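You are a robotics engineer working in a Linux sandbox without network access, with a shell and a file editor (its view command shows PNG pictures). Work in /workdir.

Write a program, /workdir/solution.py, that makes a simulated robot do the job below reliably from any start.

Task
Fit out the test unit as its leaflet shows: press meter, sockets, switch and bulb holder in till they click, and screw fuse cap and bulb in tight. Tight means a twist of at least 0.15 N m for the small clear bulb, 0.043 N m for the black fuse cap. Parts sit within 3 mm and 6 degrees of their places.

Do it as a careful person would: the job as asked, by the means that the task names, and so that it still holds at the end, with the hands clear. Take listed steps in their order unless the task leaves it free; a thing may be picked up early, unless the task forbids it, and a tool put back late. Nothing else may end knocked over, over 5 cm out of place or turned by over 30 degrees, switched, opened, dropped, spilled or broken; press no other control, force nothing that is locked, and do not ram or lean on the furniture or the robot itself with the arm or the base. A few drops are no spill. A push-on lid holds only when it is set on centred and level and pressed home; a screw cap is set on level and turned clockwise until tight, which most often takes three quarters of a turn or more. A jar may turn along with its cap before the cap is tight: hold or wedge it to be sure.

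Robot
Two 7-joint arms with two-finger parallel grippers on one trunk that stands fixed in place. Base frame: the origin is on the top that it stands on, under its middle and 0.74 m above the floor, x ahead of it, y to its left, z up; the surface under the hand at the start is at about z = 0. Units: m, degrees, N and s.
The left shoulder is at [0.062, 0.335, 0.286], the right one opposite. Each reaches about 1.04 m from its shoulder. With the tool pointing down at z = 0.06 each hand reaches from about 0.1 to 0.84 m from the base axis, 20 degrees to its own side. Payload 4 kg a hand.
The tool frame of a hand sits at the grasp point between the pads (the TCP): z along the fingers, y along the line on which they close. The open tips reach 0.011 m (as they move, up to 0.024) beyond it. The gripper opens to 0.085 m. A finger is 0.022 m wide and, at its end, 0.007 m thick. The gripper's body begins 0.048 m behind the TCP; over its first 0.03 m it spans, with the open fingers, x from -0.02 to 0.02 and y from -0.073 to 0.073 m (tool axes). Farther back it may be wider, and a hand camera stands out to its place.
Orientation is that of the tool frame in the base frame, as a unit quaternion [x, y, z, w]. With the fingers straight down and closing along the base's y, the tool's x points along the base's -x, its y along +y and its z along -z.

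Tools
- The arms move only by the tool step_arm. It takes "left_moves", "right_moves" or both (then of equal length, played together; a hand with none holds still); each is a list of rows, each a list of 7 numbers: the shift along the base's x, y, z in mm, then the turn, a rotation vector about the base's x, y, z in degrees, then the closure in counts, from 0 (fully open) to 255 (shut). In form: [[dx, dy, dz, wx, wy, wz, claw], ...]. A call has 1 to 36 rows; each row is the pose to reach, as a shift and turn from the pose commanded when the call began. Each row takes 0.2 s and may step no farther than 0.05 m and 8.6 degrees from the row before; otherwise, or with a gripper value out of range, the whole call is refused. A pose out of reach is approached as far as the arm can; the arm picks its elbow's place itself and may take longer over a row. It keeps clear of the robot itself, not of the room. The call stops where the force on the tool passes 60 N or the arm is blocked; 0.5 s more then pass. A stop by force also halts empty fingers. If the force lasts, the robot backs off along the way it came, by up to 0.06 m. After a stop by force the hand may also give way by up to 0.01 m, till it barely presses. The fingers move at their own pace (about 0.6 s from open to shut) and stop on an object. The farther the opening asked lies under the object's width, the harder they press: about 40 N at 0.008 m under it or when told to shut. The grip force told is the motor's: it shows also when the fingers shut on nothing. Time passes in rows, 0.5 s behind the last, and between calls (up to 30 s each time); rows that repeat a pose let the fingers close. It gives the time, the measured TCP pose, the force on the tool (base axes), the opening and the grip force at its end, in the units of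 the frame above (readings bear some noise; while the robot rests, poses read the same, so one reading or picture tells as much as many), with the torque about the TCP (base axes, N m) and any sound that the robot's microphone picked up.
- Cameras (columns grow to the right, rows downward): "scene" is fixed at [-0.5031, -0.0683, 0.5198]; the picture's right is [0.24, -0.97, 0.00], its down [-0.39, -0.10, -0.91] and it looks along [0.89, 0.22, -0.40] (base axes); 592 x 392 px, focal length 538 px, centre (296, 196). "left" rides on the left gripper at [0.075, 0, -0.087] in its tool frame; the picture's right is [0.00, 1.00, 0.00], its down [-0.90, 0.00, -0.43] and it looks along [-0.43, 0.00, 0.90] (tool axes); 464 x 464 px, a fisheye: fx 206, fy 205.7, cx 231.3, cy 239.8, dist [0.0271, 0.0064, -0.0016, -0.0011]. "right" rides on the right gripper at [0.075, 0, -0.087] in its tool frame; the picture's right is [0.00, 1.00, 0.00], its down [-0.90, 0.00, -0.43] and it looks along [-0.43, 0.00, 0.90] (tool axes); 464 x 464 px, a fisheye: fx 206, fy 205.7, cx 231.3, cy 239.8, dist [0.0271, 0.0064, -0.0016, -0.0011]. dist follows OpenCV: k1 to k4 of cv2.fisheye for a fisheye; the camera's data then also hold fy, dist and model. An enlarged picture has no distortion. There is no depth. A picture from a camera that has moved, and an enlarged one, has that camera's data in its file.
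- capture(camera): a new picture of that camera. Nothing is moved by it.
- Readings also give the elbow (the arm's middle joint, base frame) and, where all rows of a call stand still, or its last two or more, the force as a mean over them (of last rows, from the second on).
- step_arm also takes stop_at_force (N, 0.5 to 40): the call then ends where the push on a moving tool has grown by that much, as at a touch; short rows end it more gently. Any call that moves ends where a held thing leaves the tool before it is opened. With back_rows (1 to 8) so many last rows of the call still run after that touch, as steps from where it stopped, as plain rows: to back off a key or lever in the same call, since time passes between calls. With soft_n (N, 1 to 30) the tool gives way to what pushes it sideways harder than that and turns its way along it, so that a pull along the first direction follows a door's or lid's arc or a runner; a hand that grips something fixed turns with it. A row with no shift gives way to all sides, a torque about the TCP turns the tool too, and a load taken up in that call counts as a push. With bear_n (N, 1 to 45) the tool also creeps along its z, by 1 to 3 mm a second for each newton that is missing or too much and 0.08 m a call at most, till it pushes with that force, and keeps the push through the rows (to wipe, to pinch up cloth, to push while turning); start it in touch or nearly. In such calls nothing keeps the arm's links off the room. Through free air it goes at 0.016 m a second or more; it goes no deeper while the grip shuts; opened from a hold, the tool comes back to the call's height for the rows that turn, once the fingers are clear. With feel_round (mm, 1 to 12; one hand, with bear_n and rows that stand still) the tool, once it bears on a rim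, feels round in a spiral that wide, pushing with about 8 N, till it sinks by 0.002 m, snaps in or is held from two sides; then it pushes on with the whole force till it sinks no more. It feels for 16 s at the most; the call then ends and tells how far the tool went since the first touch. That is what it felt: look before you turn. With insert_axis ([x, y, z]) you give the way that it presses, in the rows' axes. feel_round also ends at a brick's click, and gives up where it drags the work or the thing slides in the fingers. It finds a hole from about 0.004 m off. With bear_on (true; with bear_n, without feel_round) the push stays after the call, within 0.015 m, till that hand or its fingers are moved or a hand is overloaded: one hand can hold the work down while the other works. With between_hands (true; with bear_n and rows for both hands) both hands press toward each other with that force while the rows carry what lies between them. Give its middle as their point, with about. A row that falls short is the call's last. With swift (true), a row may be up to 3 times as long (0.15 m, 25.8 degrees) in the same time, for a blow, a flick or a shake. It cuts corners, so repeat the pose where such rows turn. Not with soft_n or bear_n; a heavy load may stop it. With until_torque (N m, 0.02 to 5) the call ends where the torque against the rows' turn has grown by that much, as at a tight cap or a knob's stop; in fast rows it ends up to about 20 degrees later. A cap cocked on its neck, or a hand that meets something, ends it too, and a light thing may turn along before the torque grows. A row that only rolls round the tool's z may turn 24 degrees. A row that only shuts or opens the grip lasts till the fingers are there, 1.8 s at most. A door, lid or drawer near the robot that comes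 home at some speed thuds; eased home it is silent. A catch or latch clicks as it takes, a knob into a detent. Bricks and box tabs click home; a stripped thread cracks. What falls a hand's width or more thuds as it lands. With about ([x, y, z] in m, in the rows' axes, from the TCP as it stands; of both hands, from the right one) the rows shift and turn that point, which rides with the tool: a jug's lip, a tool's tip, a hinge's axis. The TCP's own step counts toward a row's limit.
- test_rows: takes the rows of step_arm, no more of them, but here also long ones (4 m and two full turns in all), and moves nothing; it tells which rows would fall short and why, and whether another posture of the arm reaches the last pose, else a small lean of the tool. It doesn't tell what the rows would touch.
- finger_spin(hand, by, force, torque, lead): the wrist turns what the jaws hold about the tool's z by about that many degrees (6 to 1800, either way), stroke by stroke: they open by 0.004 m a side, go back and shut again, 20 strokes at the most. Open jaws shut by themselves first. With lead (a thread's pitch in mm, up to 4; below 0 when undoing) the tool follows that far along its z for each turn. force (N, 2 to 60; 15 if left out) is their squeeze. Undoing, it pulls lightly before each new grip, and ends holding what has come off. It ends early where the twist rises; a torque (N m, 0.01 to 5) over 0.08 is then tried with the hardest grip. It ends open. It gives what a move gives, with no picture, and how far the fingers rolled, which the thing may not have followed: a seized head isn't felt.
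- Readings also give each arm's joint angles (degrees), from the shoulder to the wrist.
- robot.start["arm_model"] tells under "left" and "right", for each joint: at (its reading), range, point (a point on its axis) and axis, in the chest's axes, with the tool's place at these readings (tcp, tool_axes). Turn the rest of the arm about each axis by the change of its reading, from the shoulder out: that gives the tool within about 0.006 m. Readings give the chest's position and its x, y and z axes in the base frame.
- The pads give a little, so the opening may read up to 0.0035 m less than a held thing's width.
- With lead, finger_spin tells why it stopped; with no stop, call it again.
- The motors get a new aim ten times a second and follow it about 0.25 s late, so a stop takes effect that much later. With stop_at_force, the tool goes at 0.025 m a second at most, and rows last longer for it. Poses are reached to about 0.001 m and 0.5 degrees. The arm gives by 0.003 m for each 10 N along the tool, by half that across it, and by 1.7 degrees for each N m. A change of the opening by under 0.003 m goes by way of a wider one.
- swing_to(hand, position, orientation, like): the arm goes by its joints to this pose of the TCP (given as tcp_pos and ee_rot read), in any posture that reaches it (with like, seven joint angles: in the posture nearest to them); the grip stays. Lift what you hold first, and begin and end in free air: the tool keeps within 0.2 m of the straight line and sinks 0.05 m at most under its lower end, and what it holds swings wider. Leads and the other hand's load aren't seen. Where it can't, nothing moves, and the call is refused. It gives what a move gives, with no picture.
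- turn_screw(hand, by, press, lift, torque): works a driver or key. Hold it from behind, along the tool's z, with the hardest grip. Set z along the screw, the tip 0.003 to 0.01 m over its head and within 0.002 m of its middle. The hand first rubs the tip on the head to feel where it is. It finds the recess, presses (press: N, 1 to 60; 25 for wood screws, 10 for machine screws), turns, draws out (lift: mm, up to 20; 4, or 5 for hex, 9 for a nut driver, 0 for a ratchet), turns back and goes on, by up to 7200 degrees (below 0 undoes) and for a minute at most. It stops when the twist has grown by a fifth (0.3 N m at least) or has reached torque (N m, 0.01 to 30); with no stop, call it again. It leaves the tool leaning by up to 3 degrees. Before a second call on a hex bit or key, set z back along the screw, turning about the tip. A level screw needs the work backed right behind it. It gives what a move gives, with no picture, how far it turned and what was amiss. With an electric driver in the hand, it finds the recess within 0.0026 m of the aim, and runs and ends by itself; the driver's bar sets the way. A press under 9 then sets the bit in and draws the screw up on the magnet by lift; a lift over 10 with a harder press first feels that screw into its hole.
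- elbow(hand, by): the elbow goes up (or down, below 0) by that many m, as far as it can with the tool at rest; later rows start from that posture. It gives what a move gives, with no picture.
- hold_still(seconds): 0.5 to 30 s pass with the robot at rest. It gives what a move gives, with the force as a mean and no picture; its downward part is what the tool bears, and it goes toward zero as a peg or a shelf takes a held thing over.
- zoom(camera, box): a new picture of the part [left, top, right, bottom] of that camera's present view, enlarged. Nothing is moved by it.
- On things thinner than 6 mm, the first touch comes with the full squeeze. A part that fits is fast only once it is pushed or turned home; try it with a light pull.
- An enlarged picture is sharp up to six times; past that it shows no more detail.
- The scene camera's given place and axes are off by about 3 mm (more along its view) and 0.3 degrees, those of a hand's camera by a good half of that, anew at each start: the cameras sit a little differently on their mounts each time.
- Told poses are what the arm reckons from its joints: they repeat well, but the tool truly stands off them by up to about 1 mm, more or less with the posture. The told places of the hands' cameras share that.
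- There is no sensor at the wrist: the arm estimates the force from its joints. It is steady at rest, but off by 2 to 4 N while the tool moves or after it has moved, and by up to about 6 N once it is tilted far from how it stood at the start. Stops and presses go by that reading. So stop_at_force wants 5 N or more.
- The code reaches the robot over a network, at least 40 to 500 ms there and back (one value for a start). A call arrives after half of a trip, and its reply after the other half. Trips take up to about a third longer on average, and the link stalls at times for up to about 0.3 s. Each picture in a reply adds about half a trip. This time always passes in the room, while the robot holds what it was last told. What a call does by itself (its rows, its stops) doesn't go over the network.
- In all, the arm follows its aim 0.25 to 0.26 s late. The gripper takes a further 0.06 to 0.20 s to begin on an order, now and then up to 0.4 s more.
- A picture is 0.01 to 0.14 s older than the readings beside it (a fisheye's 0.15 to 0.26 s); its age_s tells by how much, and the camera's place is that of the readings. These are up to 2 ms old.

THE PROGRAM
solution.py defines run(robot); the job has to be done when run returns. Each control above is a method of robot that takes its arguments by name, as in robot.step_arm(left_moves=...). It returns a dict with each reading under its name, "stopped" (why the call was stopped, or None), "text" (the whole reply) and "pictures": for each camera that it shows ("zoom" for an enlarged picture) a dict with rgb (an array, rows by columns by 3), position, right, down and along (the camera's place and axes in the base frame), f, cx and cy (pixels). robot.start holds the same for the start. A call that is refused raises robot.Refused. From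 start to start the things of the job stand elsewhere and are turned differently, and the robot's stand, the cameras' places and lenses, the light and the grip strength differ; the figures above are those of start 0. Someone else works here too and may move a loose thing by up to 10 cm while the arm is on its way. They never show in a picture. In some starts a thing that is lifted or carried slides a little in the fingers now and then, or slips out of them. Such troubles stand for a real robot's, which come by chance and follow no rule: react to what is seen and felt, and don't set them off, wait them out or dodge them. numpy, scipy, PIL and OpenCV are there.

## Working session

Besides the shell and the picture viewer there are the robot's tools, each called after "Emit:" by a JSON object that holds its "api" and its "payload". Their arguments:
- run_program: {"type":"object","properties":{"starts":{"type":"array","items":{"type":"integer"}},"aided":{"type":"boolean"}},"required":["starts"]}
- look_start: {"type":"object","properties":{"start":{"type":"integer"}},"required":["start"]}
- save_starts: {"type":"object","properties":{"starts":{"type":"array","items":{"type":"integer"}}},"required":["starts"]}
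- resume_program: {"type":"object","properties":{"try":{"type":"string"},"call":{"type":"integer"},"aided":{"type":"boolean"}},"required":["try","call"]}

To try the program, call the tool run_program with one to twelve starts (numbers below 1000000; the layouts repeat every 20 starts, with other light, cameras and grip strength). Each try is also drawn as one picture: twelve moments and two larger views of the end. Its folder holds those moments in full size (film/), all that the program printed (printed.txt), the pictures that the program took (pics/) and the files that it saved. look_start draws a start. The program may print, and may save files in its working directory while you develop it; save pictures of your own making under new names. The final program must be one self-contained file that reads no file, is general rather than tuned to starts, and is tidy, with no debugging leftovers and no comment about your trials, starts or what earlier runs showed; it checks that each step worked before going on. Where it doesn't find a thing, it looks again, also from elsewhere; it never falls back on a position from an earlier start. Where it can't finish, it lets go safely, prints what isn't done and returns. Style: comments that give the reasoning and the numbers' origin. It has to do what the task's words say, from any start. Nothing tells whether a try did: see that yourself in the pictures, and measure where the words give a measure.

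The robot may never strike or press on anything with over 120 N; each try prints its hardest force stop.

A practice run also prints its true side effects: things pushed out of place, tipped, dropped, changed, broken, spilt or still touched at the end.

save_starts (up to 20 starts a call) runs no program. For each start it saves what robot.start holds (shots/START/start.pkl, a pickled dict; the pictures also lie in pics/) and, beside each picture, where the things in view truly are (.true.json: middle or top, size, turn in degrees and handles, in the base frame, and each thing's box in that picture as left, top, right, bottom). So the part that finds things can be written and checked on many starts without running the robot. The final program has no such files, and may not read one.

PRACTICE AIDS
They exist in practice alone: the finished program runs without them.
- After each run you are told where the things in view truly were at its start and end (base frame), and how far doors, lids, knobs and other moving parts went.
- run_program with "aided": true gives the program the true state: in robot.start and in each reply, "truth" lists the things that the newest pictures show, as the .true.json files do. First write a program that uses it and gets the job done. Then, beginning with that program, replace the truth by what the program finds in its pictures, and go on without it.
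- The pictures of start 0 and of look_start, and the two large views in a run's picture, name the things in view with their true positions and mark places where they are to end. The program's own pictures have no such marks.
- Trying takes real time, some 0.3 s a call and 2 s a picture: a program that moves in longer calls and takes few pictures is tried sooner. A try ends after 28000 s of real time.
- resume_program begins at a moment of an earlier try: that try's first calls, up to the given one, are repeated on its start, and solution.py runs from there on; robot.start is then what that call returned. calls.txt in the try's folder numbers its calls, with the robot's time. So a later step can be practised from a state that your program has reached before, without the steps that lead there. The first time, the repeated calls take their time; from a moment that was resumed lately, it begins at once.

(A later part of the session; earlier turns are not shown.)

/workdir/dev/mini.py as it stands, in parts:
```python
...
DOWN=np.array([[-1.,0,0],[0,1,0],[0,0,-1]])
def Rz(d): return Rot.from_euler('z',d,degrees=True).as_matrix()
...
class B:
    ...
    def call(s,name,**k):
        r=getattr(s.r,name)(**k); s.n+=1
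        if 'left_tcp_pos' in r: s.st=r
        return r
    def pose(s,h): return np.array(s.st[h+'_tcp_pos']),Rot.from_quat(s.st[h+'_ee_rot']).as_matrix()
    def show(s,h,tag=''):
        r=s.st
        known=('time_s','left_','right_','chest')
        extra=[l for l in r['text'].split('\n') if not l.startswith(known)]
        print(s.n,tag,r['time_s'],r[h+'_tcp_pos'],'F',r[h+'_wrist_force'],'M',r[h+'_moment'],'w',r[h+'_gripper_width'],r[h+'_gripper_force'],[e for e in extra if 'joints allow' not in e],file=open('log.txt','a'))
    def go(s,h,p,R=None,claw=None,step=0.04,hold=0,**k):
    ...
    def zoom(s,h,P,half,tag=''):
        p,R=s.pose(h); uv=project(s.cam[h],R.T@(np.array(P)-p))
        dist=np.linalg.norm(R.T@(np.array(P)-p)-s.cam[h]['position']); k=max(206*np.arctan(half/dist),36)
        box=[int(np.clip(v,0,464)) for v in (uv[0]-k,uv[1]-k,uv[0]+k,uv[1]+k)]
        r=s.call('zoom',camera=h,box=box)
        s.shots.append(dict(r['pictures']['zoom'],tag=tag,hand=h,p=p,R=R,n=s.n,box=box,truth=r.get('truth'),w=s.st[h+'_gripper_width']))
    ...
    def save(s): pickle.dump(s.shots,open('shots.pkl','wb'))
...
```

```bash
cd /workdir && cut -c1-330 runs/007_start11/log.txt | head -50; python3 -c "
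import pickle
s=pickle.load(open('runs/007_start11/shots.pkl','rb'))
for c in s[-2:]: print(c['tag'],c['p'],c['truth'])
"; cat dev/lst.py; cat dev/meas2.py dev/m3.py
```

```text
1 go err [-0.7  0.4  0.5] 0.38 2.2 [0.2993, 0.5504, 0.3305] F [-1.2, 0.3, -1.1] M [-0.11, -0.17, 0.11] w 0.0852 0.1 []
2 go err [-0.4 -1.1 -0.6] 0.45 4.3 [0.3696, -0.2011, 0.1994] F [0.6, 2.4, -0.7] M [-0.24, 0.14, -0.02] w 0.0852 0.0 []
3 go err [0.4 1.  0.4] 0.34 5.9 [0.3729, -0.2385, 0.1604] F [0.1, 0.7, 0.4] M [-0.13, 0.12, 0.06] w 0.0316 0.1 []
4 go err [-0.1  0.3 -0.7] 0.34 7.2 [0.3724, -0.2392, 0.0608] F [-0.9, 2.1, -0.6] M [-0.28, -0.12, 0.07] w 0.0316 0.1 []
5 go err [0.2 0.  0.7] 0.46 8.0 [0.3727, -0.2395, 0.0622] F [-0.8, 1.9, -0.8] M [-0.36, -0.09, -0.05] w 0.0316 0.0 []
6 go err [-0.3 -0.5 -0.2] 0.27 8.9 [0.3722, -0.24, 0.0413] F [-0.9, 0.4, 1.0] M [0.02, -0.09, 0.04] w 0.0316 0.1 []
7 go err [-0.3 -0.5 -0.2] 0.37 9.7 [0.3722, -0.24, 0.0413] F [-1.0, 0.5, 0.7] M [0.01, -0.12, 0.06] w 0.0316 0.0 []
9 go err [1.  0.9 0.2] 0.27 11.4 [0.3735, -0.2386, 0.0417] F [-1.5, 0.6, 1.0] M [-0.09, -0.22, 0.03] w 0.0187 37.9 []
11 go err [-1.3 -0.1  0.2] 0.27 12.9 [0.3712, -0.2396, 0.1517] F [0.0, 0.1, -0.9] M [-0.03, -0.03, -0.05] w 0.0187 37.7 []
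12 go err [ 0.3  0.2 -0.2] 0.66 15.2 [0.325, 0.0657, 0.1513] F [0.0, -0.2, -1.9] M [0.04, -0.07, 0.1] w 0.0187 37.3 []
14 go err [ 0.4 -0.3  0.2] 0.28 16.5 [0.3251, 0.0652, 0.1022] F [0.2, 0.1, -0.3] M [-0.02, -0.03, -0.05] w 0.0187 38.3 []
15 go err [ 0.4 -0.3  0.3] 0.43 17.4 [0.3251, 0.0652, 0.1023] F [0.5, -0.3, -1.0] M [0.03, 0.01, -0.05] w 0.0187 37.7 []
16 go err [ 0.   0.6 -0.5] 0.38 18.2 [0.3247, 0.0661, 0.1015] F [1.1, -1.2, -0.8] M [0.2, 0.12, 0.07] w 0.0187 37.9 []
18 go err [ 0.2  0.2 18.1] 0.38 20.4 [0.3249, 0.0657, 0.0971] F [-0.3, 0.3, 0.9] M [-0.07, -0.06, -0.02] w 0.0187 37.5 ["stopped in row 6 (right hand): the force on the tool changed by as much as was asked; the commanded pose now lies on the row's line, as far along as the tool got"]
20 bear 8 22.4 [0.325, 0.0662, 0.0967] F [-0.9, -0.3, 7.0] M [-0.01, -0.2, -0.03] w 0.0187 37.4 []
21 bear 14 24.3 [0.3256, 0.0674, 0.0969] F [-1.6, -1.2, 14.1] M [-0.15, -0.15, 0.01] w 0.0187 37.6 []
22 bear 20 26.1 [0.3258, 0.0681, 0.0969] F [-0.8, -1.4, 19.1] M [-0.14, -0.16, 0.02] w 0.0187 38.1 []
23 bear 26 28.0 [0.3263, 0.0689, 0.0965] F [-2.4, -2.2, 26.7] M [-0.13, -0.19, -0.02] w 0.0187 37.5 []
24 bear 32 29.8 [0.3265, 0.0694, 0.0965] F [-3.1, -1.6, 31.8] M [-0.17, -0.15, -0.02] w 0.0187 37.6 []
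25 bear 40 31.7 [0.3268, 0.0704, 0.0918] F [-3.6, -1.9, 39.0] M [-0.27, -0.21, 0.08] w 0.0187 37.6 []
switch [0.3247 0.0661 0.1015] [{'name': 'panel meter', 'centre': [0.212, 0.201, 0.015], 'size': [0.055, 0.043, 0.029], 'yaw': -43.0, 'tilt': 0, 'foot_top_z': [0.0, 0.029]}, {'name': 'black socket module', 'centre': [0.374, 0.264, 0.015], 'size': [0.035, 0.039, 0.029], 'yaw': -90.0, 'tilt': 0, 'foot_top_z': [0.0, 0.029]}, {'name': 'white socket module', 'centre': [0.458, 0.247, 0.015], 'size': [0.035, 0.039, 0.029], 'yaw': -161.0, 'tilt': 0, 'foot_top_z': [0.0, 0.029]}, {'name': 'red switch module', 'centre': [0.325, 0.066, 0.073], 'size': [0.019, 0.025, 0.026], 'yaw': -90.0, 'tilt': 2, 'foot_top_z': [0.059, 0.086]}, {'name': 'black fuse cap', 'centre': [0.399, -0.195, 0.017], 'size': [0.016, 0.016, 0.033], 'yaw': 170.0, 'tilt': 0, 'foot_top_z': [0.0, 0.033]}, {'name': 'white bulb holder', 'centre': [0.184, 0.051, 0.019], 'size': [0.042, 0.042, 0.038], 'yaw': 39.0, 'tilt': 0, 'foot_top_z': [0.0, 0.038]}, {'name': 'small clear bulb', 'centre': [0.24, -0.072, 0.037], 'size': [0.045, 0.045, 0.074], 'yaw': 37.0, 'tilt': 0, 'foot_top_z': [0.0, 0.074]}, {'name': 'bulb stand', 'centre': [0.42, -0.123, 0.013], 'size': [0.096, 0.048, 0.026], 'yaw': -90.0, 'tilt': 0, 'foot_top_z': [0.0, 0.026]}, {'name': 'test unit leaflet', 'centre': [0.614, 0.102, 0.133], 'size': [0.42, 0.193, 0.265], 'yaw': -90.0, 'tilt': 0, 'foot_top_z': [0.0, 0.265]}]
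switch [0.3249 0.0657 0.0971] [{'name': 'panel meter', 'centre': [0.212, 0.201, 0.015], 'size': [0.055, 0.043, 0.029], 'yaw': -43.0, 'tilt': 0, 'foot_top_z': [0.0, 0.029]}, {'name': 'black socket module', 'centre': [0.374, 0.264, 0.015], 'size': [0.035, 0.039, 0.029], 'yaw': -90.0, 'tilt': 0, 'foot_top_z': [0.0, 0.029]}, {'name': 'white socket module', 'centre': [0.458, 0.247, 0.015], 'size': [0.035, 0.039, 0.029], 'yaw': -161.0, 'tilt': 0, 'foot_top_z': [0.0, 0.029]}, {'name': 'red switch module', 'centre': [0.326, 0.066, 0.069], 'size': [0.019, 0.025, 0.026], 'yaw': -90.0, 'tilt': 2, 'foot_top_z': [0.055, 0.082]}, {'name': 'black fuse cap', 'centre': [0.399, -0.195, 0.017], 'size': [0.016, 0.016, 0.033], 'yaw': 170.0, 'tilt': 0, 'foot_top_z': [0.0, 0.033]}, {'name': 'white bulb holder', 'centre': [0.184, 0.051, 0.019], 'size': [0.042, 0.042, 0.038], 'yaw': 39.0, 'tilt': 0, 'foot_top_z': [0.0, 0.038]}, {'name': 'small clear bulb', 'centre': [0.24, -0.072, 0.037], 'size': [0.045, 0.045, 0.074], 'yaw': 37.0, 'tilt': 0, 'foot_top_z': [0.0, 0.074]}, {'name': 'bulb stand', 'centre': [0.42, -0.123, 0.013], 'size': [0.096, 0.048, 0.026], 'yaw': -90.0, 'tilt': 0, 'foot_top_z': [0.0, 0.026]}, {'name': 'test unit leaflet', 'centre': [0.614, 0.102, 0.133], 'size': [0.42, 0.193, 0.265], 'yaw': -90.0, 'tilt': 0, 'foot_top_z': [0.0, 0.265]}]
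import json,pickle,numpy as np,cv2
for s in range(20):
    T={}
    for c in ('scene','right','left'):
        for t in json.load(open(f'shots/{s}/pics/000_{c}.true.json'))['things']:
            T.setdefault(t['name'],t).setdefault('cams',[]).append(c[0])
    d=pickle.load(open(f'shots/{s}/start.pkl','rb'))
    print('== start',s,d['left_tcp_pos'],d['right_tcp_pos'],d['left_ee_rot'],d['right_ee_rot'],d['pictures']['scene']['position'],d['chest position'])
    for n,t in T.items(): print('   ',f'{n:22s}',t['centre'],t['size'],t['yaw'],t['tilt'],t['foot_top_z'],''.join(t['cams']),[k for k in t if k not in('name','centre','size','yaw','tilt','foot_top_z','cams','box')])
for c in ('scene','right','left'):
  for k in range(0,20,10):
    ims=[]
    for s in range(k,k+10):
        im=cv2.imread(f'shots/{s}/pics/000_{c}.png'); cv2.putText(im,str(s),(5,25),0,0.8,(0,255,255),2); ims.append(im)
    ims+= [ims[0]*0]*2
    n=3 if c=='scene' else 4
    cv2.imwrite(f'view/all_{c}_{k}.png',np.vstack([np.hstack(ims[i:i+n]) for i in range(0,12,n)]))
import core, inspect
from core import *
src=open('/workdir/src/30_vision.py').read(); a=src.index('def visible_outline'); b=src.index('def find_edges')
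exec(src[a:b].replace('def visible_outline','def vo').replace('unit_length(step[keep])','unit_length(step[keep]),owner[keep]'))
def measure(V,build,dims,T,free=None,sp=1,spans=(2,1.2,.8,.5,.5,.4),zs=.5,fr=None,others=(),pv=.15,quiet=False):
    names=list(dims) if free is None else free; k=len(names); x=np.array([dims[n] for n in names],float); x0=x.copy(); T0=T.copy(); off=np.zeros((len(V),3))
    sig=np.r_[[3]*k,fr if fr is not None else [20,20,zs,.01,.01,20],[pv]*3*len(V)]
    B=lambda x:build(**{**dims,**dict(zip(names,x))})
    for span in spans:
        M=B(x); Md=[B(x+.01*e) for e in np.eye(k)]; J=[];R=[];W=[]
        for i,v in enumerate(V):
            Ti=moved(T,np.r_[off[i],0,0,0]); P,N,St,O=vo(Thing('',M,Ti),list(others),v.eye,sp); ok=v.shows(v.project(P)); P,N,St,O=P[ok],N[ok],St[ok],O[ok]
            p=v.project(P); al=v.project(P+.1*np.cross(N,unit_length(P-v.eye))); n=unit_length((al-p)[:,::-1]*[-1,1]); pm=np.sum((v.project(P+.1*N)-p)*n,1)/.1; n*=np.sign(pm)[:,None]; pm=abs(pm)
            ps=max(span*np.median(pm),2.5); g,f=find_edges(v,p,n,St,ps); Nl=N@T[:3,:3]
            sup=lambda M:np.array([(s.corners@Nl.T).max(0)+s.rounding for s in M])[O,np.arange(len(O))]
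            j=np.zeros((len(P),len(sig))); s0=sup(M)
            for q in range(k): j[:,q]=(sup(Md[q])-s0)/.01
            j[:,k:k+3]=N; j[:,k+3:k+6]=np.radians(np.cross(P-T[:3,3],N)); j[:,k+6+3*i:k+9+3*i]=N
            J.append((j*pm[:,None])[f]); R.append(g[f]); W.append(np.full(f.sum(),ps))
        J,R,W=np.vstack(J),np.concatenate(R),np.concatenate(W); cur=np.r_[x-x0,step_between(T0,T),off.ravel()]; left=R
        for wd in (1,.5,.3,.3):
            w=1/(1+(left/(wd*W))**2)/4; d=np.linalg.solve(J.T@(J*w[:,None])+np.diag(1/sig**2),J.T@(w*R)-cur/sig**2); left=R-J@d
        x=x+d[:k]; T=moved(T,d[k:k+6]); off+=d[k+6:].reshape(-1,3)
    if not quiet: print({a:round(float(b),2) for a,b in zip(names,x)},short(T),'pv %.2f med %.2f'%(off.std(),np.median(abs(left))))
    return T,[draw(v,[Thing('',B(x),moved(T,np.r_[o,0,0,0]))],others,sp) for v,o in zip(V,off)]
from meas2 import *
S=pickle.load(open('/workdir/runs/005_start11/shots.pkl','rb')); S0=pickle.load(open('/workdir/runs/004_start11/shots.pkl','rb')); S5=pickle.load(open('/workdir/runs/008_start5/shots.pkl','rb'))
mt=[-0.61,-1.75,-0.4,0,-.13,.08]; I=[]
def G(t,*more,m=mt): return [mkview(c,m) for c in [c for c in S if c['tag']==t]+[c for c in S0 if c['tag'] in more]]
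for g in (1,2.2):
  core.GAMMA=g
  for nm,colr,T in(('white',WHITE,pose(458.5,247.2,-1.4,-160.6)),('black',BLACK,pose(374.1,263.6,-1.4,-90))):
    def so(bw,bd,z0,H,fw,fd,pd,pi,r,zb): return [block(bw,bd,(zb,z0)),block(fw,fd,(z0,29),colr,rounding=r)]+[cylinder(pd,(29,H),BRASS,(s*9.5,0)) for s in(-1,1)]+[cylinder(pi,(H,H+.05),BLACK,(s*9.5,0)) for s in(-1,1)]
    _,i=measure(G(nm,m=[.07,-.38,.04,.08,.06,.04]),so,dict(bw=28,bd=32,z0=20,H=29.1,fw=35,fd=39,pd=6.8,pi=5.2,r=1.2,zb=0),T,zs=3)
def holder(fw,zb,fh,cd,ch,td,H,di): return [block(fw,fw,(zb,fh),WHITE),cylinder(cd,(fh,ch),WHITE),cylinder(td,(ch,H),WHITE),cylinder(di,(H,H+.05),(125,124,118))]
x,i=measure(G('holder'),holder,dict(fw=28,zb=0,fh=12,cd=42,ch=15,td=39,H=38,di=31),pose(183.4,51.7,0,39.5),zs=.1); I+=[i[1]]
def bulb(gd,gz,cd,z0,z1): return [cylinder(cd,(z0,z1-.1),STEEL),cylinder(cd,(z1-.1,z1),CREAM),turned([(gd*np.cos(a),gz+gd/2*np.sin(a)) for a in np.radians(range(-85,86,10))],GLASS,clear=True)]
x,i=measure(G('bulb'),bulb,dict(gd=45,gz=52,cd=26,z0=4,z1=25.5),pose(239,-70),zs=.1); I+=[i[1]]
def fuse(cd,z0,H,td,fd): return [turned([(cd,z0),(cd,H-1),(td,H)],BLACK),cylinder(fd,(0,z0),STEEL)]
x,i=measure(G('fuse'),fuse,dict(cd=16,z0=20.5,H=33,td=14,fd=5),pose(398.15,-194.2),sp=.7,zs=.1); I+=[i[1]]
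def sw(bw,bd,zb,z0,z1,fw,fd,rw,rd,H,r): return [block(bw,bd,(zb,z0)),block(fw,fd,(z0,z1),rounding=r),block(rw,rd,(z1,H),RED)]
x,i=measure(G('switch','switchside'),sw,dict(bw=14,bd=20,zb=0,z0=16,z1=24,fw=19,fd=25,rw=12,rd=18,H=25.6,r=1),pose(372.5,-239.2,0,-139),zs=.1,pv=.5); I+=[i[-1]]
def me(bw,bd,zb,z0,H,fw,fd,dw,dd,dx,dy,bx,by,bb,bh,r): return [block(bw,bd,(zb,z0)),block(fw,fd,(z0,28),rounding=r),block(dw,dd,(28,H),DISPLAY,(dx,dy)),cylinder(bb,(28,bh),BRASS,(bx,by))]
x,i=measure([mkview(c) for c in S5[6:12]],me,dict(bw=48,bd=36,zb=0,z0=20,H=28.2,fw=55,fd=43,dw=41,dd=29,dx=-3.5,dy=2,bx=22,by=-14.5,bb=5.6,bh=29,r=1),pose(409,279,0,-118),zs=2,pv=1,spans=(4,3,2,1,.5,.5,.4)); I+=[i[1]]
def lb(gd,gz,cd,z0,z1,d0,nd,nz): return [turned([(d0,0),(cd,z0),(cd,z1)],(150,150,152)),turned([(cd,z1),(nd,nz)],GLASS,clear=True),turned([(gd*np.cos(a),52+gd/2*np.sin(a)) for a in np.radians(range(-85,86,10))],GLASS,clear=True)]
T=pose(406,-46,19,-9,78)@pose(z=-37)
x,i=measure([mkview(c) for c in S5[16:19]],lb,dict(gd=45,gz=52,cd=26,z0=5,z1=25.5,d0=9,nd=30,nz=36),T,fr=[3,3,2,2,2,9],pv=1,spans=(4,3,2,1,.5,.5,.4)); I+=[i[0]]
def leaf(W,y1,z1,y0): return [Solid([(a*W/2,y+d,z) for a in(-1,1) for y,z in((y0,2),(y1,z1)) for d in(0,2)],(200,198,190))]
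x,i=measure([mkview(S5[k]) for k in (12,13,14,15,20,23)],leaf,dict(W=420,y1=85,z1=265,y0=-96),pose(597,53,0,-86),free=['y1','y0','W'],fr=[.5,.5,.1,.01,.01,1],pv=1,sp=5,spans=(25,15,8,4,3,2,2)); I+=[i[3],i[4]]
grid(I,4)
```

```bash
cd /workdir && python3 dev/lst.py | cut -c1-260
```

```text
== start 0 [0.4406, 0.4732, 0.2912] [0.3745, 0.0352, 0.2782] [0.0, 1.0, 0.0, 0.001] [0.0, 1.0, 0.001, 0.0] [-0.5031 -0.0683  0.5198] [0.0001, 0.0001, 0.2859]
    panel meter            [0.497, 0.392, 0.015] [0.055, 0.043, 0.029] -175.0 0 [0.0, 0.029] srl []
    black socket module    [0.2, 0.288, 0.015] [0.035, 0.039, 0.029] -51.0 0 [0.0, 0.029] srl []
    white socket module    [0.45, 0.286, 0.015] [0.035, 0.039, 0.029] -108.0 0 [0.0, 0.029] srl []
    red switch module      [0.187, 0.059, 0.013] [0.019, 0.025, 0.026] 111.0 0 [0.0, 0.026] srl []
    black fuse cap         [0.206, -0.162, 0.017] [0.016, 0.016, 0.033] -82.0 0 [0.0, 0.033] srl []
    white bulb holder      [0.15, 0.22, 0.019] [0.042, 0.042, 0.038] -45.0 0 [0.0, 0.038] srl []
    small clear bulb       [0.104, 0.074, 0.037] [0.045, 0.045, 0.074] 65.0 0 [0.0, 0.074] srl []
    test unit leaflet      [0.457, -0.015, 0.133] [0.42, 0.193, 0.265] -134.0 0 [0.0, 0.265] srl []
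    bulb stand             [0.21, -0.03, 0.013] [0.096, 0.048, 0.026] -135.0 0 [0.0, 0.026] srl []
== start 1 [0.3689, 0.2735, 0.3373] [0.4416, -0.1279, 0.3057] [0.001, 1.0, 0.0, 0.0] [0.0, 1.0, 0.0, 0.0] [0.5834 0.7403 0.4936] [-0.0001, 0.0001, 0.2858]
    panel meter            [0.418, 0.176, 0.015] [0.055, 0.043, 0.029] -50.0 0 [0.0, 0.029] srl []
    black socket module    [0.187, 0.228, 0.015] [0.035, 0.039, 0.029] -9.0 0 [0.0, 0.029] srl []
    white socket module    [0.368, 0.24, 0.015] [0.035, 0.039, 0.029] -18.0 0 [0.0, 0.029] srl []
    red switch module      [0.153, -0.06, 0.013] [0.019, 0.025, 0.026] 171.0 0 [0.0, 0.026] srl []
    black fuse cap         [0.339, -0.02, 0.017] [0.016, 0.016, 0.033] -57.0 0 [0.0, 0.033] srl []
    white bulb holder      [0.113, 0.007, 0.019] [0.042, 0.042, 0.038] -10.0 0 [0.0, 0.038] srl []
    small clear bulb       [0.221, -0.162, 0.037] [0.045, 0.045, 0.074] -170.0 0 [0.0, 0.074] srl []
    test unit leaflet      [0.471, -0.114, 0.133] [0.42, 0.193, 0.265] -135.0 0 [0.0, 0.265] srl []
    bulb stand             [0.175, -0.136, 0.013] [0.096, 0.048, 0.026] -135.0 0 [0.0, 0.026] srl []
== start 2 [0.4176, 0.4774, 0.2928] [0.3758, -0.0234, 0.3284] [0.0, 1.0, 0.0, 0.0] [0.001, 1.0, 0.0, 0.0] [0.1123 0.9536 0.4545] [0.0001, -0.0002, 0.2859]
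    panel meter            [0.364, 0.392, 0.015] [0.055, 0.043, 0.029] 126.0 0 [0.0, 0.029] srl []
    black socket module    [0.477, 0.311, 0.015] [0.035, 0.039, 0.029] -85.0 0 [0.0, 0.029] srl []
    white socket module    [0.192, 0.144, 0.015] [0.035, 0.039, 0.029] 174.0 0 [0.0, 0.029] srl []
    red switch module      [0.351, 0.039, 0.013] [0.019, 0.025, 0.026] -52.0 0 [0.0, 0.026] srl []
    black fuse cap         [0.366, -0.08, 0.017] [0.016, 0.016, 0.033] 45.0 0 [0.0, 0.033] srl []
    white bulb holder      [0.169, 0.079, 0.019] [0.042, 0.042, 0.038] -174.0 0 [0.0, 0.038] srl []
    small clear bulb       [0.293, 0.0, 0.037] [0.045, 0.045, 0.074] -173.0 0 [0.0, 0.074] srl []
    bulb stand             [0.42, -0.023, 0.013] [0.096, 0.048, 0.026] -90.0 0 [0.0, 0.026] srl []
    test unit leaflet      [0.614, 0.202, 0.133] [0.42, 0.193, 0.265] -90.0 0 [0.0, 0.265] srl []
== start 3 [0.3903, 0.4904, 0.3381] [0.3744, 0.0351, 0.3626] [0.001, 1.0, 0.0, 0.0] [0.0, 1.0, 0.001, 0.0] [0.3167 1.0955 0.5217] [0.0, 0.0, 0.2858]
    panel meter            [0.424, 0.505, 0.015] [0.055, 0.043, 0.029] -103.0 0 [0.0, 0.029] srl []
    black socket module    [0.511, 0.266, 0.015] [0.035, 0.039, 0.029] 56.0 0 [0.0, 0.029] srl []
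    white socket module    [0.599, 0.332, 0.015] [0.035, 0.039, 0.029] -113.0 0 [0.0, 0.029] srl []
    red switch module      [0.077, 0.07, 0.013] [0.019, 0.025, 0.026] 110.0 0 [0.0, 0.026] srl []
    black fuse cap         [0.272, 0.031, 0.017] [0.016, 0.016, 0.033] 95.0 0 [0.0, 0.033] srl []
    white bulb holder      [0.097, 0.202, 0.019] [0.042, 0.042, 0.038] -85.0 0 [0.0, 0.038] srl []
    small clear bulb       [0.125, 0.125, 0.037] [0.045, 0.045, 0.074] -70.0 0 [0.0, 0.074] srl []
    test unit leaflet      [0.506, 0.016, 0.133] [0.42, 0.193, 0.265] -134.0 0 [0.0, 0.265] srl []
    bulb stand             [0.21, -0.03, 0.013] [0.096, 0.048, 0.026] -135.0 0 [0.0, 0.026] srl []
== start 4 [0.4463, 0.3115, 0.2702] [0.3678, -0.0787, 0.3562] [0.0, 1.0, 0.001, 0.001] [0.0, 1.0, 0.0, 0.0] [-0.608   0.0362  0.3743] [0.0, 0.0001, 0.2858]
    panel meter            [0.263, 0.221, 0.015] [0.055, 0.043, 0.029] 125.0 0 [0.0, 0.029] srl []
    black socket module    [0.379, 0.346, 0.015] [0.035, 0.039, 0.029] 56.0 0 [0.0, 0.029] srl []
    white socket module    [0.383, 0.186, 0.015] [0.035, 0.039, 0.029] -157.0 0 [0.0, 0.029] srl []
    red switch module      [0.036, -0.157, 0.013] [0.019, 0.025, 0.026] 96.0 0 [0.0, 0.026] srl []
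    black fuse cap         [0.149, -0.082, 0.017] [0.016, 0.016, 0.033] 125.0 0 [0.0, 0.033] srl []
    white bulb holder      [0.228, -0.126, 0.019] [0.042, 0.042, 0.038] -103.0 0 [0.0, 0.038] srl []
    small clear bulb       [0.324, -0.061, 0.037] [0.045, 0.045, 0.074] 12.0 0 [0.0, 0.074] srl []
    test unit leaflet      [0.435, -0.15, 0.133] [0.42, 0.193, 0.265] -135.0 0 [0.0, 0.265] srl []
    bulb stand             [0.139, -0.172, 0.013] [0.096, 0.048, 0.026] -135.0 0 [0.0, 0.026] srl []
== start 5 [0.4894, 0.5243, 0.2609] [0.3757, -0.0012, 0.3498] [0.0, 1.0, 0.0, 0.0] [0.0, 1.0, 0.0, -0.001] [ 0.172  -0.7953  0.3535] [0.0001, -0.0001, 0.2858]
    panel meter            [0.409, 0.279, 0.015] [0.055, 0.043, 0.029] -118.0 0 [0.0, 0.029] srl []
    black socket module    [0.272, 0.326, 0.015] [0.035, 0.039, 0.029] -109.0 0 [0.0, 0.029] srl []
    white socket module    [0.237, 0.26, 0.015] [0.035, 0.039, 0.029] -103.0 0 [0.0, 0.029] srl []
    red switch module      [0.456, 0.089, 0.013] [0.019, 0.025, 0.026] 140.0 0 [0.0, 0.026] srl []
    black fuse cap         [0.24, 0.077, 0.017] [0.016, 0.016, 0.033] -46.0 0 [0.0, 0.033] srl []
    white bulb holder      [0.464, -0.261, 0.019] [0.042, 0.042, 0.038] -134.0 0 [0.0, 0.038] srl []
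    small clear bulb       [0.406, -0.046, 0.019] [0.045, 0.045, 0.074] -99.0 78 [-0.02, 0.057] srl []
    test unit leaflet      [0.597, 0.053, 0.133] [0.42, 0.193, 0.265] -86.0 0 [0.0, 0.265] srl []
    bulb stand             [0.42, -0.123, 0.013] [0.096, 0.048, 0.026] -90.0 0 [0.0, 0.026] srl []
== start 6 [0.4908, 0.3739, 0.2932] [0.3757, -0.0096, 0.3084] [0.0, 1.0, 0.0, 0.0] [0.0, 1.0, 0.0, 0.0] [0.796  1.2234 0.4657] [0.0, -0.0, 0.2858]
    panel meter            [0.394, 0.014, 0.015] [0.055, 0.043, 0.029] -118.0 0 [0.0, 0.029] srl []
    black socket module    [0.497, 0.28, 0.015] [0.035, 0.039, 0.029] 60.0 0 [0.0, 0.029] srl []
    white socket module    [0.565, 0.197, 0.015] [0.035, 0.039, 0.029] -138.0 0 [0.0, 0.029] srl []
    red switch module      [0.287, 0.212, 0.013] [0.019, 0.025, 0.026] 90.0 0 [0.0, 0.026] srl []
    black fuse cap         [0.151, -0.046, 0.017] [0.016, 0.016, 0.033] -62.0 0 [0.0, 0.033] srl []
    white bulb holder      [0.154, 0.077, 0.019] [0.042, 0.042, 0.038] -132.0 0 [0.0, 0.038] srl []
    small clear bulb       [0.216, 0.218, 0.037] [0.045, 0.045, 0.074] 44.0 0 [0.0, 0.074] srl []
    test unit leaflet      [0.508, -0.075, 0.133] [0.42, 0.193, 0.265] -136.0 0 [0.0, 0.265] srl []
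    bulb stand             [0.21, -0.101, 0.013] [0.096, 0.048, 0.026] -135.0 0 [0.0, 0.026] srl []
== start 7 [0.3915, 0.5549, 0.3182] [0.3724, 0.0553, 0.2782] [0.0, 1.0, 0.0, -0.001] [0.001, 1.0, 0.0, 0.0] [0.348  1.0466 0.4818] [-0.0002, -0.0001, 0.2858]
    panel meter            [0.365, 0.388, 0.015] [0.055, 0.043, 0.029] 100.0 0 [0.0, 0.029] srl []
    black socket module    [0.251, 0.253, 0.015] [0.035, 0.039, 0.029] -27.0 0 [0.0, 0.029] srl []
    white socket module    [0.529, 0.404, 0.015] [0.035, 0.039, 0.029] 172.0 0 [0.0, 0.029] srl []
    red switch module      [0.082, -0.027, 0.013] [0.019, 0.025, 0.026] -166.0 0 [0.0, 0.026] srl []
    black fuse cap         [0.157, 0.069, 0.017] [0.016, 0.016, 0.033] 138.0 0 [0.0, 0.033] srl []
    white bulb holder      [0.217, 0.024, 0.019] [0.042, 0.042, 0.038] 161.0 0 [0.0, 0.038] srl []
    small clear bulb       [0.11, 0.135, 0.037] [0.045, 0.045, 0.074] -137.0 0 [0.0, 0.074] srl []
    test unit leaflet      [0.466, 0.003, 0.133] [0.42, 0.193, 0.265] -140.0 0 [0.0, 0.265] srl []
    bulb stand             [0.175, -0.066, 0.013] [0.096, 0.048, 0.026] -135.0 0 [0.0, 0.026] srl []
== start 8 [0.4811, 0.5342, 0.27] [0.3756, 0.0203, 0.2988] [0.0, 1.0, 0.0, 0.0] [0.0, 1.0, -0.001, 0.0] [-0.0195  1.022   0.5392] [0.0, 0.0, 0.2857]
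    panel meter            [0.381, 0.441, 0.015] [0.055, 0.043, 0.029] 171.0 0 [0.0, 0.029] srl []
    black socket module    [0.266, 0.276, 0.015] [0.035, 0.039, 0.029] -2.0 0 [0.0, 0.029] srl []
    white socket module    [0.171, 0.242, 0.015] [0.035, 0.039, 0.029] -57.0 0 [0.0, 0.029] srl []
    red switch module      [0.525, -0.087, 0.013] [0.019, 0.025, 0.026] 80.0 0 [0.0, 0.026] srl []
    black fuse cap         [0.354, -0.003, 0.017] [0.016, 0.016, 0.033] 111.0 0 [0.0, 0.033] srl []
    white bulb holder      [0.209, 0.022, 0.019] [0.042, 0.042, 0.038] 5.0 0 [0.0, 0.038] srl []
    small clear bulb       [0.321, 0.071, 0.037] [0.045, 0.045, 0.074] 163.0 0 [0.0, 0.074] srl []
    bulb stand             [0.42, -0.023, 0.013] [0.096, 0.048, 0.026] -90.0 0 [0.0, 0.026] srl []
    test unit leaflet      [0.573, 0.209, 0.133] [0.42, 0.193, 0.265] -92.0 0 [0.0, 0.265] srl []
== start 9 [0.4187, 0.347, 0.3189] [0.3727, -0.0529, 0.2941] [0.0, 1.0, 0.0, 0.0] [0.0, 1.0, 0.0, 0.0] [0.3034 1.0018 0.3444] [-0.0001, -0.0, 0.2858]
    panel meter            [0.405, 0.268, 0.015] [0.055, 0.043, 0.029] 73.0 0 [0.0, 0.029] srl []
    black socket module    [0.534, 0.318, 0.015] [0.035, 0.039, 0.029] -111.0 0 [0.0, 0.029] srl []
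    white socket module    [0.49, 0.213, 0.015] [0.035, 0.039, 0.029] -173.0 0 [0.0, 0.029] srl []
    red switch module      [0.249, 0.281, 0.013] [0.019, 0.025, 0.026] 136.0 0 [0.0, 0.026] srl []
    black fuse cap         [0.126, 0.062, 0.017] [0.016, 0.016, 0.033] -94.0 0 [0.0, 0.033] srl []
    white bulb holder      [0.159, 0.011, 0.019] [0.042, 0.042, 0.038] -137.0 0 [0.0, 0.038] srl []
    small clear bulb       [0.158, -0.202, 0.037] [0.045, 0.045, 0.074] 120.0 0 [0.0, 0.074] srl []
    test unit leaflet      [0.474, -0.09, 0.133] [0.42, 0.193, 0.265] -131.0 0 [0.0, 0.265] srl []
    bulb stand             [0.21, -0.101, 0.013] [0.096, 0.048, 0.026] -135.0 0 [0.0, 0.026] srl []
== start 10 [0.426, 0.4591, 0.3118] [0.375, 0.0236, 0.2952] [-0.002, 1.0, -0.002, 0.0] [0.0, 1.0, 0.0, -0.001] [0.5693 1.0071 0.4218] [-0.0, -0.0, 0.2858]
    panel meter            [0.46, 0.362, 0.015] [0.055, 0.043, 0.029] -4.0 0 [0.0, 0.029] srl []
    black socket module    [0.568, 0.254, 0.015] [0.035, 0.039, 0.029] -72.0 0 [0.0, 0.029] srl []
    white socket module    [0.295, 0.345, 0.015] [0.035, 0.039, 0.029] -179.0 0 [0.0, 0.029] srl []
    red switch module      [0.146, -0.193, 0.013] [0.019, 0.025, 0.026] 84.0 0 [0.0, 0.026] srl []
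    black fuse cap         [0.223, 0.26, 0.017] [0.016, 0.016, 0.033] -103.0 0 [0.0, 0.033] srl []
    white bulb holder      [0.275, -0.035, 0.019] [0.042, 0.042, 0.038] 178.0 0 [0.0, 0.038] srl []
    small clear bulb       [0.147, 0.239, 0.037] [0.045, 0.045, 0.074] 47.0 0 [0.0, 0.074] srl []
    test unit leaflet      [0.434, -0.084, 0.133] [0.42, 0.193, 0.265] -136.0 0 [0.0, 0.265] srl []
    bulb stand             [0.139, -0.101, 0.013] [0.096, 0.048, 0.026] -135.0 0 [0.0, 0.026] srl []
== start 11 [0.368, 0.2766, 0.3368] [0.4507, -0.0903, 0.2675] [-0.001, 1.0, 0.0, 0.0] [0.0, 1.0, 0.0, 0.0] [-0.0189  0.0326  1.0013] [0.0002, -0.0001, 0.286]
    panel meter            [0.212, 0.201, 0.015] [0.055, 0.043, 0.029] -43.0 0 [0.0, 0.029] srl []
    black socket module    [0.374, 0.264, 0.015] [0.035, 0.039, 0.029] -90.0 0 [0.0, 0.029] srl []
    white socket module    [0.458, 0.247, 0.015] [0.035, 0.039, 0.029] -161.0 0 [0.0, 0.029] srl []
    red switch module      [0.373, -0.24, 0.013] [0.019, 0.025, 0.026] -139.0 0 [0.0, 0.026] srl []
    black fuse cap         [0.399, -0.195, 0.017] [0.016, 0.016, 0.033] 170.0 0 [0.0, 0.033] srl []
    white bulb holder      [0.184, 0.051, 0.019] [0.042, 0.042, 0.038] 39.0 0 [0.0, 0.038] srl []
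    small clear bulb       [0.24, -0.072, 0.037] [0.045, 0.045, 0.074] 37.0 0 [0.0, 0.074] srl []
    bulb stand             [0.42, -0.123, 0.013] [0.096, 0.048, 0.026] -90.0 0 [0.0, 0.026] srl []
    test unit leaflet      [0.614, 0.102, 0.133] [0.42, 0.193, 0.265] -90.0 0 [0.0, 0.265] srl []
== start 12 [0.4408, 0.4504, 0.3426] [0.3747, -0.0341, 0.2885] [0.0, 1.0, 0.0, 0.002] [0.0, 1.0, 0.0, 0.0] [-0.5901 -0.1052  0.4559] [0.0001, -0.0001, 0.2859]
    panel meter            [0.544, 0.302, 0.015] [0.055, 0.043, 0.029] 107.0 0 [0.0, 0.029] srl []
    black socket module    [0.275, 0.307, 0.015] [0.035, 0.039, 0.029] 96.0 0 [0.0, 0.029] srl []
    white socket module    [0.326, 0.367, 0.015] [0.035, 0.039, 0.029] -166.0 0 [0.0, 0.029] srl []
    red switch module      [0.142, 0.204, 0.013] [0.019, 0.025, 0.026] -16.0 0 [0.0, 0.026] srl []
    black fuse cap         [0.108, -0.203, 0.017] [0.016, 0.016, 0.033] 50.0 0 [0.0, 0.033] srl []
    white bulb holder      [0.211, 0.181, 0.019] [0.042, 0.042, 0.038] -58.0 0 [0.0, 0.038] srl []
    small clear bulb       [0.135, -0.01, 0.037] [0.045, 0.045, 0.074] 147.0 0 [0.0, 0.074] srl []
    test unit leaflet      [0.474, -0.097, 0.133] [0.42, 0.193, 0.265] -136.0 0 [0.0, 0.265] srl []
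    bulb stand             [0.21, -0.101, 0.013] [0.096, 0.048, 0.026] -135.0 0 [0.0, 0.026] srl []
== start 13 [0.4676, 0.4236, 0.3599] [0.3756, 0.0186, 0.3393] [-0.001, 1.0, 0.0, 0.0] [-0.001, 1.0, 0.0, 0.0] [-0.4683  0.214   0.5077] [0.0, 0.0001, 0.2858]
    panel meter            [0.249, 0.239, 0.015] [0.055, 0.043, 0.029] -23.0 0 [0.0, 0.029] srl []
    black socket module    [0.72, 0.259, 0.015] [0.035, 0.039, 0.029] 151.0 0 [0.0, 0.029] srl []
    white socket module    [0.487, 0.303, 0.015] [0.035, 0.039, 0.029] 100.0 0 [0.0, 0.029] srl []
    red switch module      [0.18, 0.093, 0.013] [0.019, 0.025, 0.026] 35.0 0 [0.0, 0.026] srl []
    black fuse cap         [0.226, 0.049, 0.017] [0.016, 0.016, 0.033] -119.0 0 [0.0, 0.033] srl []
    white bulb holder      [0.165, 0.163, 0.019] [0.042, 0.042, 0.038] -117.0 0 [0.0, 0.038] srl []
    small clear bulb       [0.344, -0.012, 0.037] [0.045, 0.045, 0.074] 168.0 0 [0.0, 0.074] srl []
    test unit leaflet      [0.537, -0.03, 0.133] [0.42, 0.193, 0.265] -134.0 0 [0.0, 0.265] srl []
    bulb stand             [0.245, -0.066, 0.013] [0.096, 0.048, 0.026] -135.0 0 [0.0, 0.026] srl []
== start 14 [0.4771, 0.2597, 0.3095] [0.4438, -0.12, 0.2778] [0.001, 1.0, 0.001, 0.001] [0.0, 1.0, 0.0, 0.0] [0.683  1.1046 0.4626] [0.0001, -0.0001, 0.2859]
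    panel meter            [0.117, 0.076, 0.015] [0.055, 0.043, 0.029] 164.0 0 [0.0, 0.029] srl []
    black socket module    [0.415, 0.126, 0.015] [0.035, 0.039, 0.029] -85.0 0 [0.0, 0.029] srl []
    white socket module    [0.314, -0.079, 0.015] [0.035, 0.039, 0.029] 160.0 0 [0.0, 0.029] srl []
    red switch module      [0.064, -0.052, 0.013] [0.019, 0.025, 0.026] -167.0 0 [0.0, 0.026] srl []
    black fuse cap         [0.244, 0.216, 0.017] [0.016, 0.016, 0.033] 153.0 0 [0.0, 0.033] srl []
    small clear bulb       [0.13, -0.071, 0.037] [0.045, 0.045, 0.074] 148.0 0 [0.0, 0.074] srl []
    test unit leaflet      [0.435, -0.15, 0.133] [0.42, 0.193, 0.265] -135.0 0 [0.0, 0.265] srl []
    bulb stand             [0.139, -0.172, 0.013] [0.096, 0.048, 0.026] -135.0 0 [0.0, 0.026] srl []
== start 15 [0.4202, 0.1874, 0.32] [0.4256, -0.1743, 0.3509] [0.0, 1.0, 0.002, 0.003] [-0.002, 1.0, 0.001, 0.0] [-0.5625  0.0103  0.3714] [-0.0002, -0.0001, 0.2858]
    panel meter            [0.539, 0.172, 0.015] [0.055, 0.043, 0.029] 26.0 0 [0.0, 0.029] srl []
    black socket module    [0.26, 0.303, 0.015] [0.035, 0.039, 0.029] 12.0 0 [0.0, 0.029] srl []
    white socket module    [0.317, -0.056, 0.015] [0.035, 0.039, 0.029] 74.0 0 [0.0, 0.029] srl []
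    red switch module      [0.186, -0.295, 0.013] [0.019, 0.025, 0.026] 11.0 0 [0.0, 0.026] srl []
    black fuse cap         [0.243, -0.091, 0.017] [0.016, 0.016, 0.033] 147.0 0 [0.0, 0.033] srl []
    white bulb holder      [0.122, 0.082, 0.019] [0.042, 0.042, 0.038] -45.0 0 [0.0, 0.038] srl []
    small clear bulb       [0.078, -0.106, 0.037] [0.045, 0.045, 0.074] 99.0 0 [0.0, 0.074] srl []
    test unit leaflet      [0.465, -0.106, 0.133] [0.42, 0.193, 0.265] -136.0 0 [0.0, 0.265] srl []
    bulb stand             [0.175, -0.136, 0.013] [0.096, 0.048, 0.026] -135.0 0 [0.0, 0.026] srl []
== start 16 [0.4802, 0.4604, 0.3296] [0.3756, -0.0211, 0.26] [0.0, 1.0, 0.0, 0.0] [0.0, 1.0, 0.0, 0.0] [0.2498 1.0254 0.4683] [0.0001, 0.0001, 0.2859]
    panel meter            [0.491, 0.274, 0.015] [0.055, 0.043, 0.029] -150.0 0 [0.0, 0.029] srl []
    black socket module    [0.59, 0.336, 0.015] [0.035, 0.039, 0.029] -33.0 0 [0.0, 0.029] srl []
    white socket module    [0.278, 0.243, 0.015] [0.035, 0.039, 0.029] 64.0 0 [0.0, 0.029] srl []
    red switch module      [0.11, 0.165, 0.013] [0.019, 0.025, 0.026] 152.0 0 [0.0, 0.026] srl []
    black fuse cap         [0.085, -0.069, 0.017] [0.016, 0.016, 0.033] -69.0 0 [0.0, 0.033] srl []
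    white bulb holder      [0.216, 0.193, 0.019] [0.042, 0.042, 0.038] -13.0 0 [0.0, 0.038] srl []
    small clear bulb       [0.157, -0.002, 0.037] [0.045, 0.045, 0.074] 40.0 0 [0.0, 0.074] srl []
    test unit leaflet      [0.562, -0.007, 0.133] [0.42, 0.193, 0.265] -132.0 0 [0.0, 0.265] srl []
    bulb stand             [0.21, -0.101, 0.013] [0.096, 0.048, 0.026] -135.0 0 [0.0, 0.026] srl []
== start 17 [0.4682, 0.2765, 0.2867] [0.4291, -0.1652, 0.2874] [0.001, 1.0, 0.001, 0.002] [0.0, 1.0, 0.0, 0.0] [0.5118 0.8594 0.4776] [0.0001, 0.0002, 0.2859]
    panel meter            [0.286, -0.107, 0.015] [0.055, 0.043, 0.029] 51.0 0 [0.0, 0.029] srl []
    black socket module    [0.416, 0.201, 0.015] [0.035, 0.039, 0.029] 80.0 0 [0.0, 0.029] srl []
    white socket module    [0.353, 0.318, 0.015] [0.035, 0.039, 0.029] 60.0 0 [0.0, 0.029] srl []
    red switch module      [0.408, 0.058, 0.013] [0.019, 0.025, 0.026] -136.0 0 [0.0, 0.026] srl []
    black fuse cap         [0.108, 0.047, 0.017] [0.016, 0.016, 0.033] -9.0 0 [0.0, 0.033] srl []
    white bulb holder      [0.282, 0.203, 0.019] [0.042, 0.042, 0.038] -41.0 0 [0.0, 0.038] srl []
    small clear bulb       [0.187, -0.206, 0.037] [0.045, 0.045, 0.074] -139.0 0 [0.0, 0.074] srl []
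    test unit leaflet      [0.435, -0.15, 0.133] [0.42, 0.193, 0.265] -135.0 0 [0.0, 0.265] srl []
    bulb stand             [0.139, -0.172, 0.013] [0.096, 0.048, 0.026] -135.0 0 [0.0, 0.026] srl []
== start 18 [0.3935, 0.4515, 0.3065] [0.376, 0.0123, 0.3178] [0.0, 1.0, 0.0, 0.001] [0.0, 1.0, 0.0, 0.001] [0.6205 1.2727 0.647 ] [-0.0001, 0.0001, 0.2858]
    panel meter            [0.476, 0.443, 0.015] [0.055, 0.043, 0.029] 113.0 0 [0.0, 0.029] srl []
    black socket module    [0.407, 0.363, 0.015] [0.035, 0.039, 0.029] -140.0 0 [0.0, 0.029] srl []
    white socket module    [0.301, 0.322, 0.015] [0.035, 0.039, 0.029] -51.0 0 [0.0, 0.029] srl []
    red switch module      [0.045, 0.097, 0.013] [0.019, 0.025, 0.026] -98.0 0 [0.0, 0.026] srl []
    black fuse cap         [0.202, 0.227, 0.017] [0.016, 0.016, 0.033] 85.0 0 [0.0, 0.033] srl []
    white bulb holder      [0.109, 0.126, 0.019] [0.042, 0.042, 0.038] -172.0 0 [0.0, 0.038] srl []
    small clear bulb       [0.379, 0.079, 0.037] [0.045, 0.045, 0.074] -30.0 0 [0.0, 0.074] srl []
    test unit leaflet      [0.501, 0.003, 0.133] [0.42, 0.193, 0.265] -135.0 0 [0.0, 0.265] srl []
    bulb stand             [0.21, -0.03, 0.013] [0.096, 0.048, 0.026] -135.0 0 [0.0, 0.026] srl []
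== start 19 [0.357, 0.1167, 0.3671] [0.4113, -0.2061, 0.2924] [0.001, 1.0, 0.0, 0.0] [0.0, 1.0, 0.001, 0.001] [-0.5188 -0.1917  0.4763] [0.0, -0.0001, 0.2859]
    panel meter            [0.156, 0.147, 0.015] [0.055, 0.043, 0.029] 116.0 0 [0.0, 0.029] srl []
    black socket module    [0.227, 0.289, 0.015] [0.035, 0.039, 0.029] 148.0 0 [0.0, 0.029] srl []
    white socket module    [0.474, 0.289, 0.015] [0.035, 0.039, 0.029] 62.0 0 [0.0, 0.029] srl []
    red switch module      [0.095, -0.029, 0.013] [0.019, 0.025, 0.026] -63.0 0 [0.0, 0.026] srl []
    black fuse cap         [0.128, -0.243, 0.017] [0.016, 0.016, 0.033] 128.0 0 [0.0, 0.033] srl []
    white bulb holder      [0.275, -0.083, 0.019] [0.042, 0.042, 0.038] 113.0 0 [0.0, 0.038] srl []
    small clear bulb       [0.246, -0.283, 0.037] [0.045, 0.045, 0.074] -83.0 0 [0.0, 0.074] srl []
    test unit leaflet      [0.455, -0.121, 0.133] [0.42, 0.193, 0.265] -136.0 0 [0.0, 0.265] srl []
    bulb stand             [0.175, -0.136, 0.013] [0.096, 0.048, 0.026] -135.0 0 [0.0, 0.026] srl []
```

```bash
cd /workdir && cat > dev/e6.py <<'EOF'
def reach(w): return np.interp(w,[0,.018,.035,.052,.085],[.0239,.0241,.0231,.0206,.011])
def cnt(w): return int(np.interp(w,[0,.0182,.0348,.052,.0853],[255,200,150,100,0]))
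def fine(b,h,p,R,n=3):
    for i in range(n): b.go(h,p,R)
def travel(b,h,p,y0,y1):
    n=int(abs(y1-y0)//150)+1; p0=b.pose(h)[0]
    for i in range(1,n+1): b.go(h,p0+(np.array(p)-p0)*i/n,Rz(y0+(y1-y0)*i/n)@DOWN)
def L(*a): print(*a,file=open('log.txt','a'))
def run(robot):
    b=B(robot); h='right'; H=0.056
    U=lambda x,y:np.array([.360+y/1000,.102-x/1000,0]); Z=np.array([0,0,1.])
    def tr(name,P):
        b.zoom(h,P,.04,name); t=[t for t in b.shots[-1]['truth'] if name in t['name']][0]; L('   TRUTH',t['centre'],t['yaw'],t['tilt'],t['foot_top_z']); return np.array(t['centre'])
    def rel(rows,tag,**k):
        r=b.call('step_arm',right_moves=[[*map(float,x),0,0,0,b.claw[h]] for x in rows],**k); b.show(h,tag); return r
    try:
        b.go('left',[0.3,0.55,0.33])
        b.go(h,[.37,-.2,.2],Rz(-49)@DOWN); y=-49
        for name,P,yg,w,tip,hole,yi,depth in (('switch',[.373,-.240,0],-49,.019,.0155,(38,-34),0,.014),('fuse',[.399,-.195,0],-90,.016,.0225,(77,-34),-90,.021),('holder',[.184,.051,0],-50.5,.039,.018,(54,32),0,.012),('clear bulb',[.240,-.072,0],-90,.0445,.042,(54,32),-90,-.01),('black socket',[.374,.264,0],0,.035,.0215,(-70,-34),0,.02)):
          try:
            L('=====',name)
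            P=np.array(P); gz=tip+reach(w); b.claw[h]=cnt(w+.012)
            travel(b,h,P+Z*.19,y,yg); R=Rz(yg)@DOWN
            fine(b,h,P+Z*(gz+.02),R,1); fine(b,h,P+Z*gz,R,1)
            b.go(h,P+Z*gz,R,claw=255 if name!='clear bulb' else cnt(w-.005),hold=3); tr(name,P+Z*tip)
            b.go(h,P+Z*(gz+.12),R)
            if name in('fuse','clear bulb'):
                T=np.array([.42,-.123+(.03 if name=='fuse' else -.024),0])
                travel(b,h,T+Z*(gz+.12),yg,yg); b.go(h,T+Z*(gz+.031),R); c=tr(name,T+Z*.04)
                rel([np.r_[(T-c)[:2]*1000,0]]*2,'centre'); tr(name,T+Z*.04)
                rel([[0,0,-k] for k in range(2,32,2)],'stand',stop_at_force=6); tr(name,T+Z*.03)
                rel([[0,0,k] for k in range(10,121,10)],'up')
            T=U(*hole)
            travel(b,h,T+Z*(gz+.12),yg,yi); R=Rz(yi)@DOWN; y=yi
            top={'fuse':.004,'clear bulb':.026}.get(name,0)
            b.go(h,T+Z*(gz+H+top+.004),R); c=tr(name,T+Z*(H+.015+top))
            rel([np.r_[(T-c)[:2]*1000,0]]*2,'centre'); tr(name,T+Z*(H+.015+top))
            n=int((depth+top)*1000+4+4)
            rel([[0,0,-k] for k in range(1,n+1)],'down',stop_at_force=7); c=tr(name,T+Z*(H+top))
            if b.pose(h)[0][2]>gz+H+top-.003:
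                rel([[0,0,0]]*4,'feel',bear_n=8,feel_round=4); c=tr(name,T+Z*(H+top))
            if name in('switch','holder','black socket'):
                for f in range(24):
                    r=rel([[0,0,-1.2]]*3,'press')
                    if r['right_wrist_force'][2]>(20 if 'click' in r['text'] else 36): break
                tr(name,T+Z*(H+top))
                rel([[0,0,r['right_wrist_force'][2]*.3]]*3,'relax')
                for k in range(3): rel([[0,0,1.2]]*3,'pull')
                rel([[0,0,-3.6]]*3,'relax'); tr(name,T+Z*(H+top))
            else:
                for i in range(5):
                    r=b.call('finger_spin',hand=h,by=360,force=15,torque=.06 if name=='fuse' else .2,lead=1.5 if name=='fuse' else 3.6); b.show(h,'spin')
                    L(b.st[h+'_ee_rot'],b.st['right_joint angles']); tr(name,T+Z*(H+top+.01))
            b.go(h,*b.pose(h),claw=cnt(w+.01),hold=2)
            b.go(h,b.pose(h)[0]+Z*.08,b.pose(h)[1]); tr(name,T+Z*(H+top))
            b.go(h,b.pose(h)[0],R)
          except robot.Refused as e: L('REFUSED',e)
    finally:
        b.save()
EOF
cat dev/mini.py dev/e6.py > solution.py
```

```text
(no output)
```

Emit:
{"api": "run_program", "payload": {"starts": [11], "aided": true}}

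```text
start 11: the program ran to its end; ended at 458 s after 205 calls; force stops 0; side effects: none; picture: runs/009_start11/film.png
truly, at the start (base frame, m): panel meter middle [0.212, 0.201, 0.015], turned -43.0 degrees; black socket module middle [0.374, 0.264, 0.015], turned -90.0 degrees; white socket module middle [0.458, 0.247, 0.015], turned -161.0 degrees; red switch module middle [0.373, -0.24, 0.013], turned -139.0 degrees; black fuse cap middle [0.399, -0.195, 0.017], turned 170.0 degrees; white bulb holder middle [0.184, 0.051, 0.019], turned 39.0 degrees; small clear bulb middle [0.24, -0.072, 0.037], turned 37.0 degrees; bulb stand middle [0.42, -0.123, 0.013], turned -90.0 degrees; test unit leaflet middle [0.614, 0.102, 0.133], turned -90.0 degrees
truly, at the end (base frame, m): panel meter middle [0.212, 0.201, 0.015], turned -43.0 degrees; black socket module middle [0.326, 0.172, 0.051], turned -90.0 degrees; white socket module middle [0.458, 0.247, 0.015], turned -161.0 degrees; red switch module middle [0.326, 0.064, 0.055], turned -90.0 degrees; black fuse cap middle [0.326, 0.025, 0.057], turned 172.0 degrees; white bulb holder middle [0.392, 0.048, 0.063], turned 90.0 degrees; small clear bulb middle [0.392, 0.048, 0.097], turned 40.0 degrees; test unit leaflet middle [0.614, 0.102, 0.133], turned -90.0 degrees; bulb stand middle [0.42, -0.123, 0.013], turned -90.0 degrees
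```

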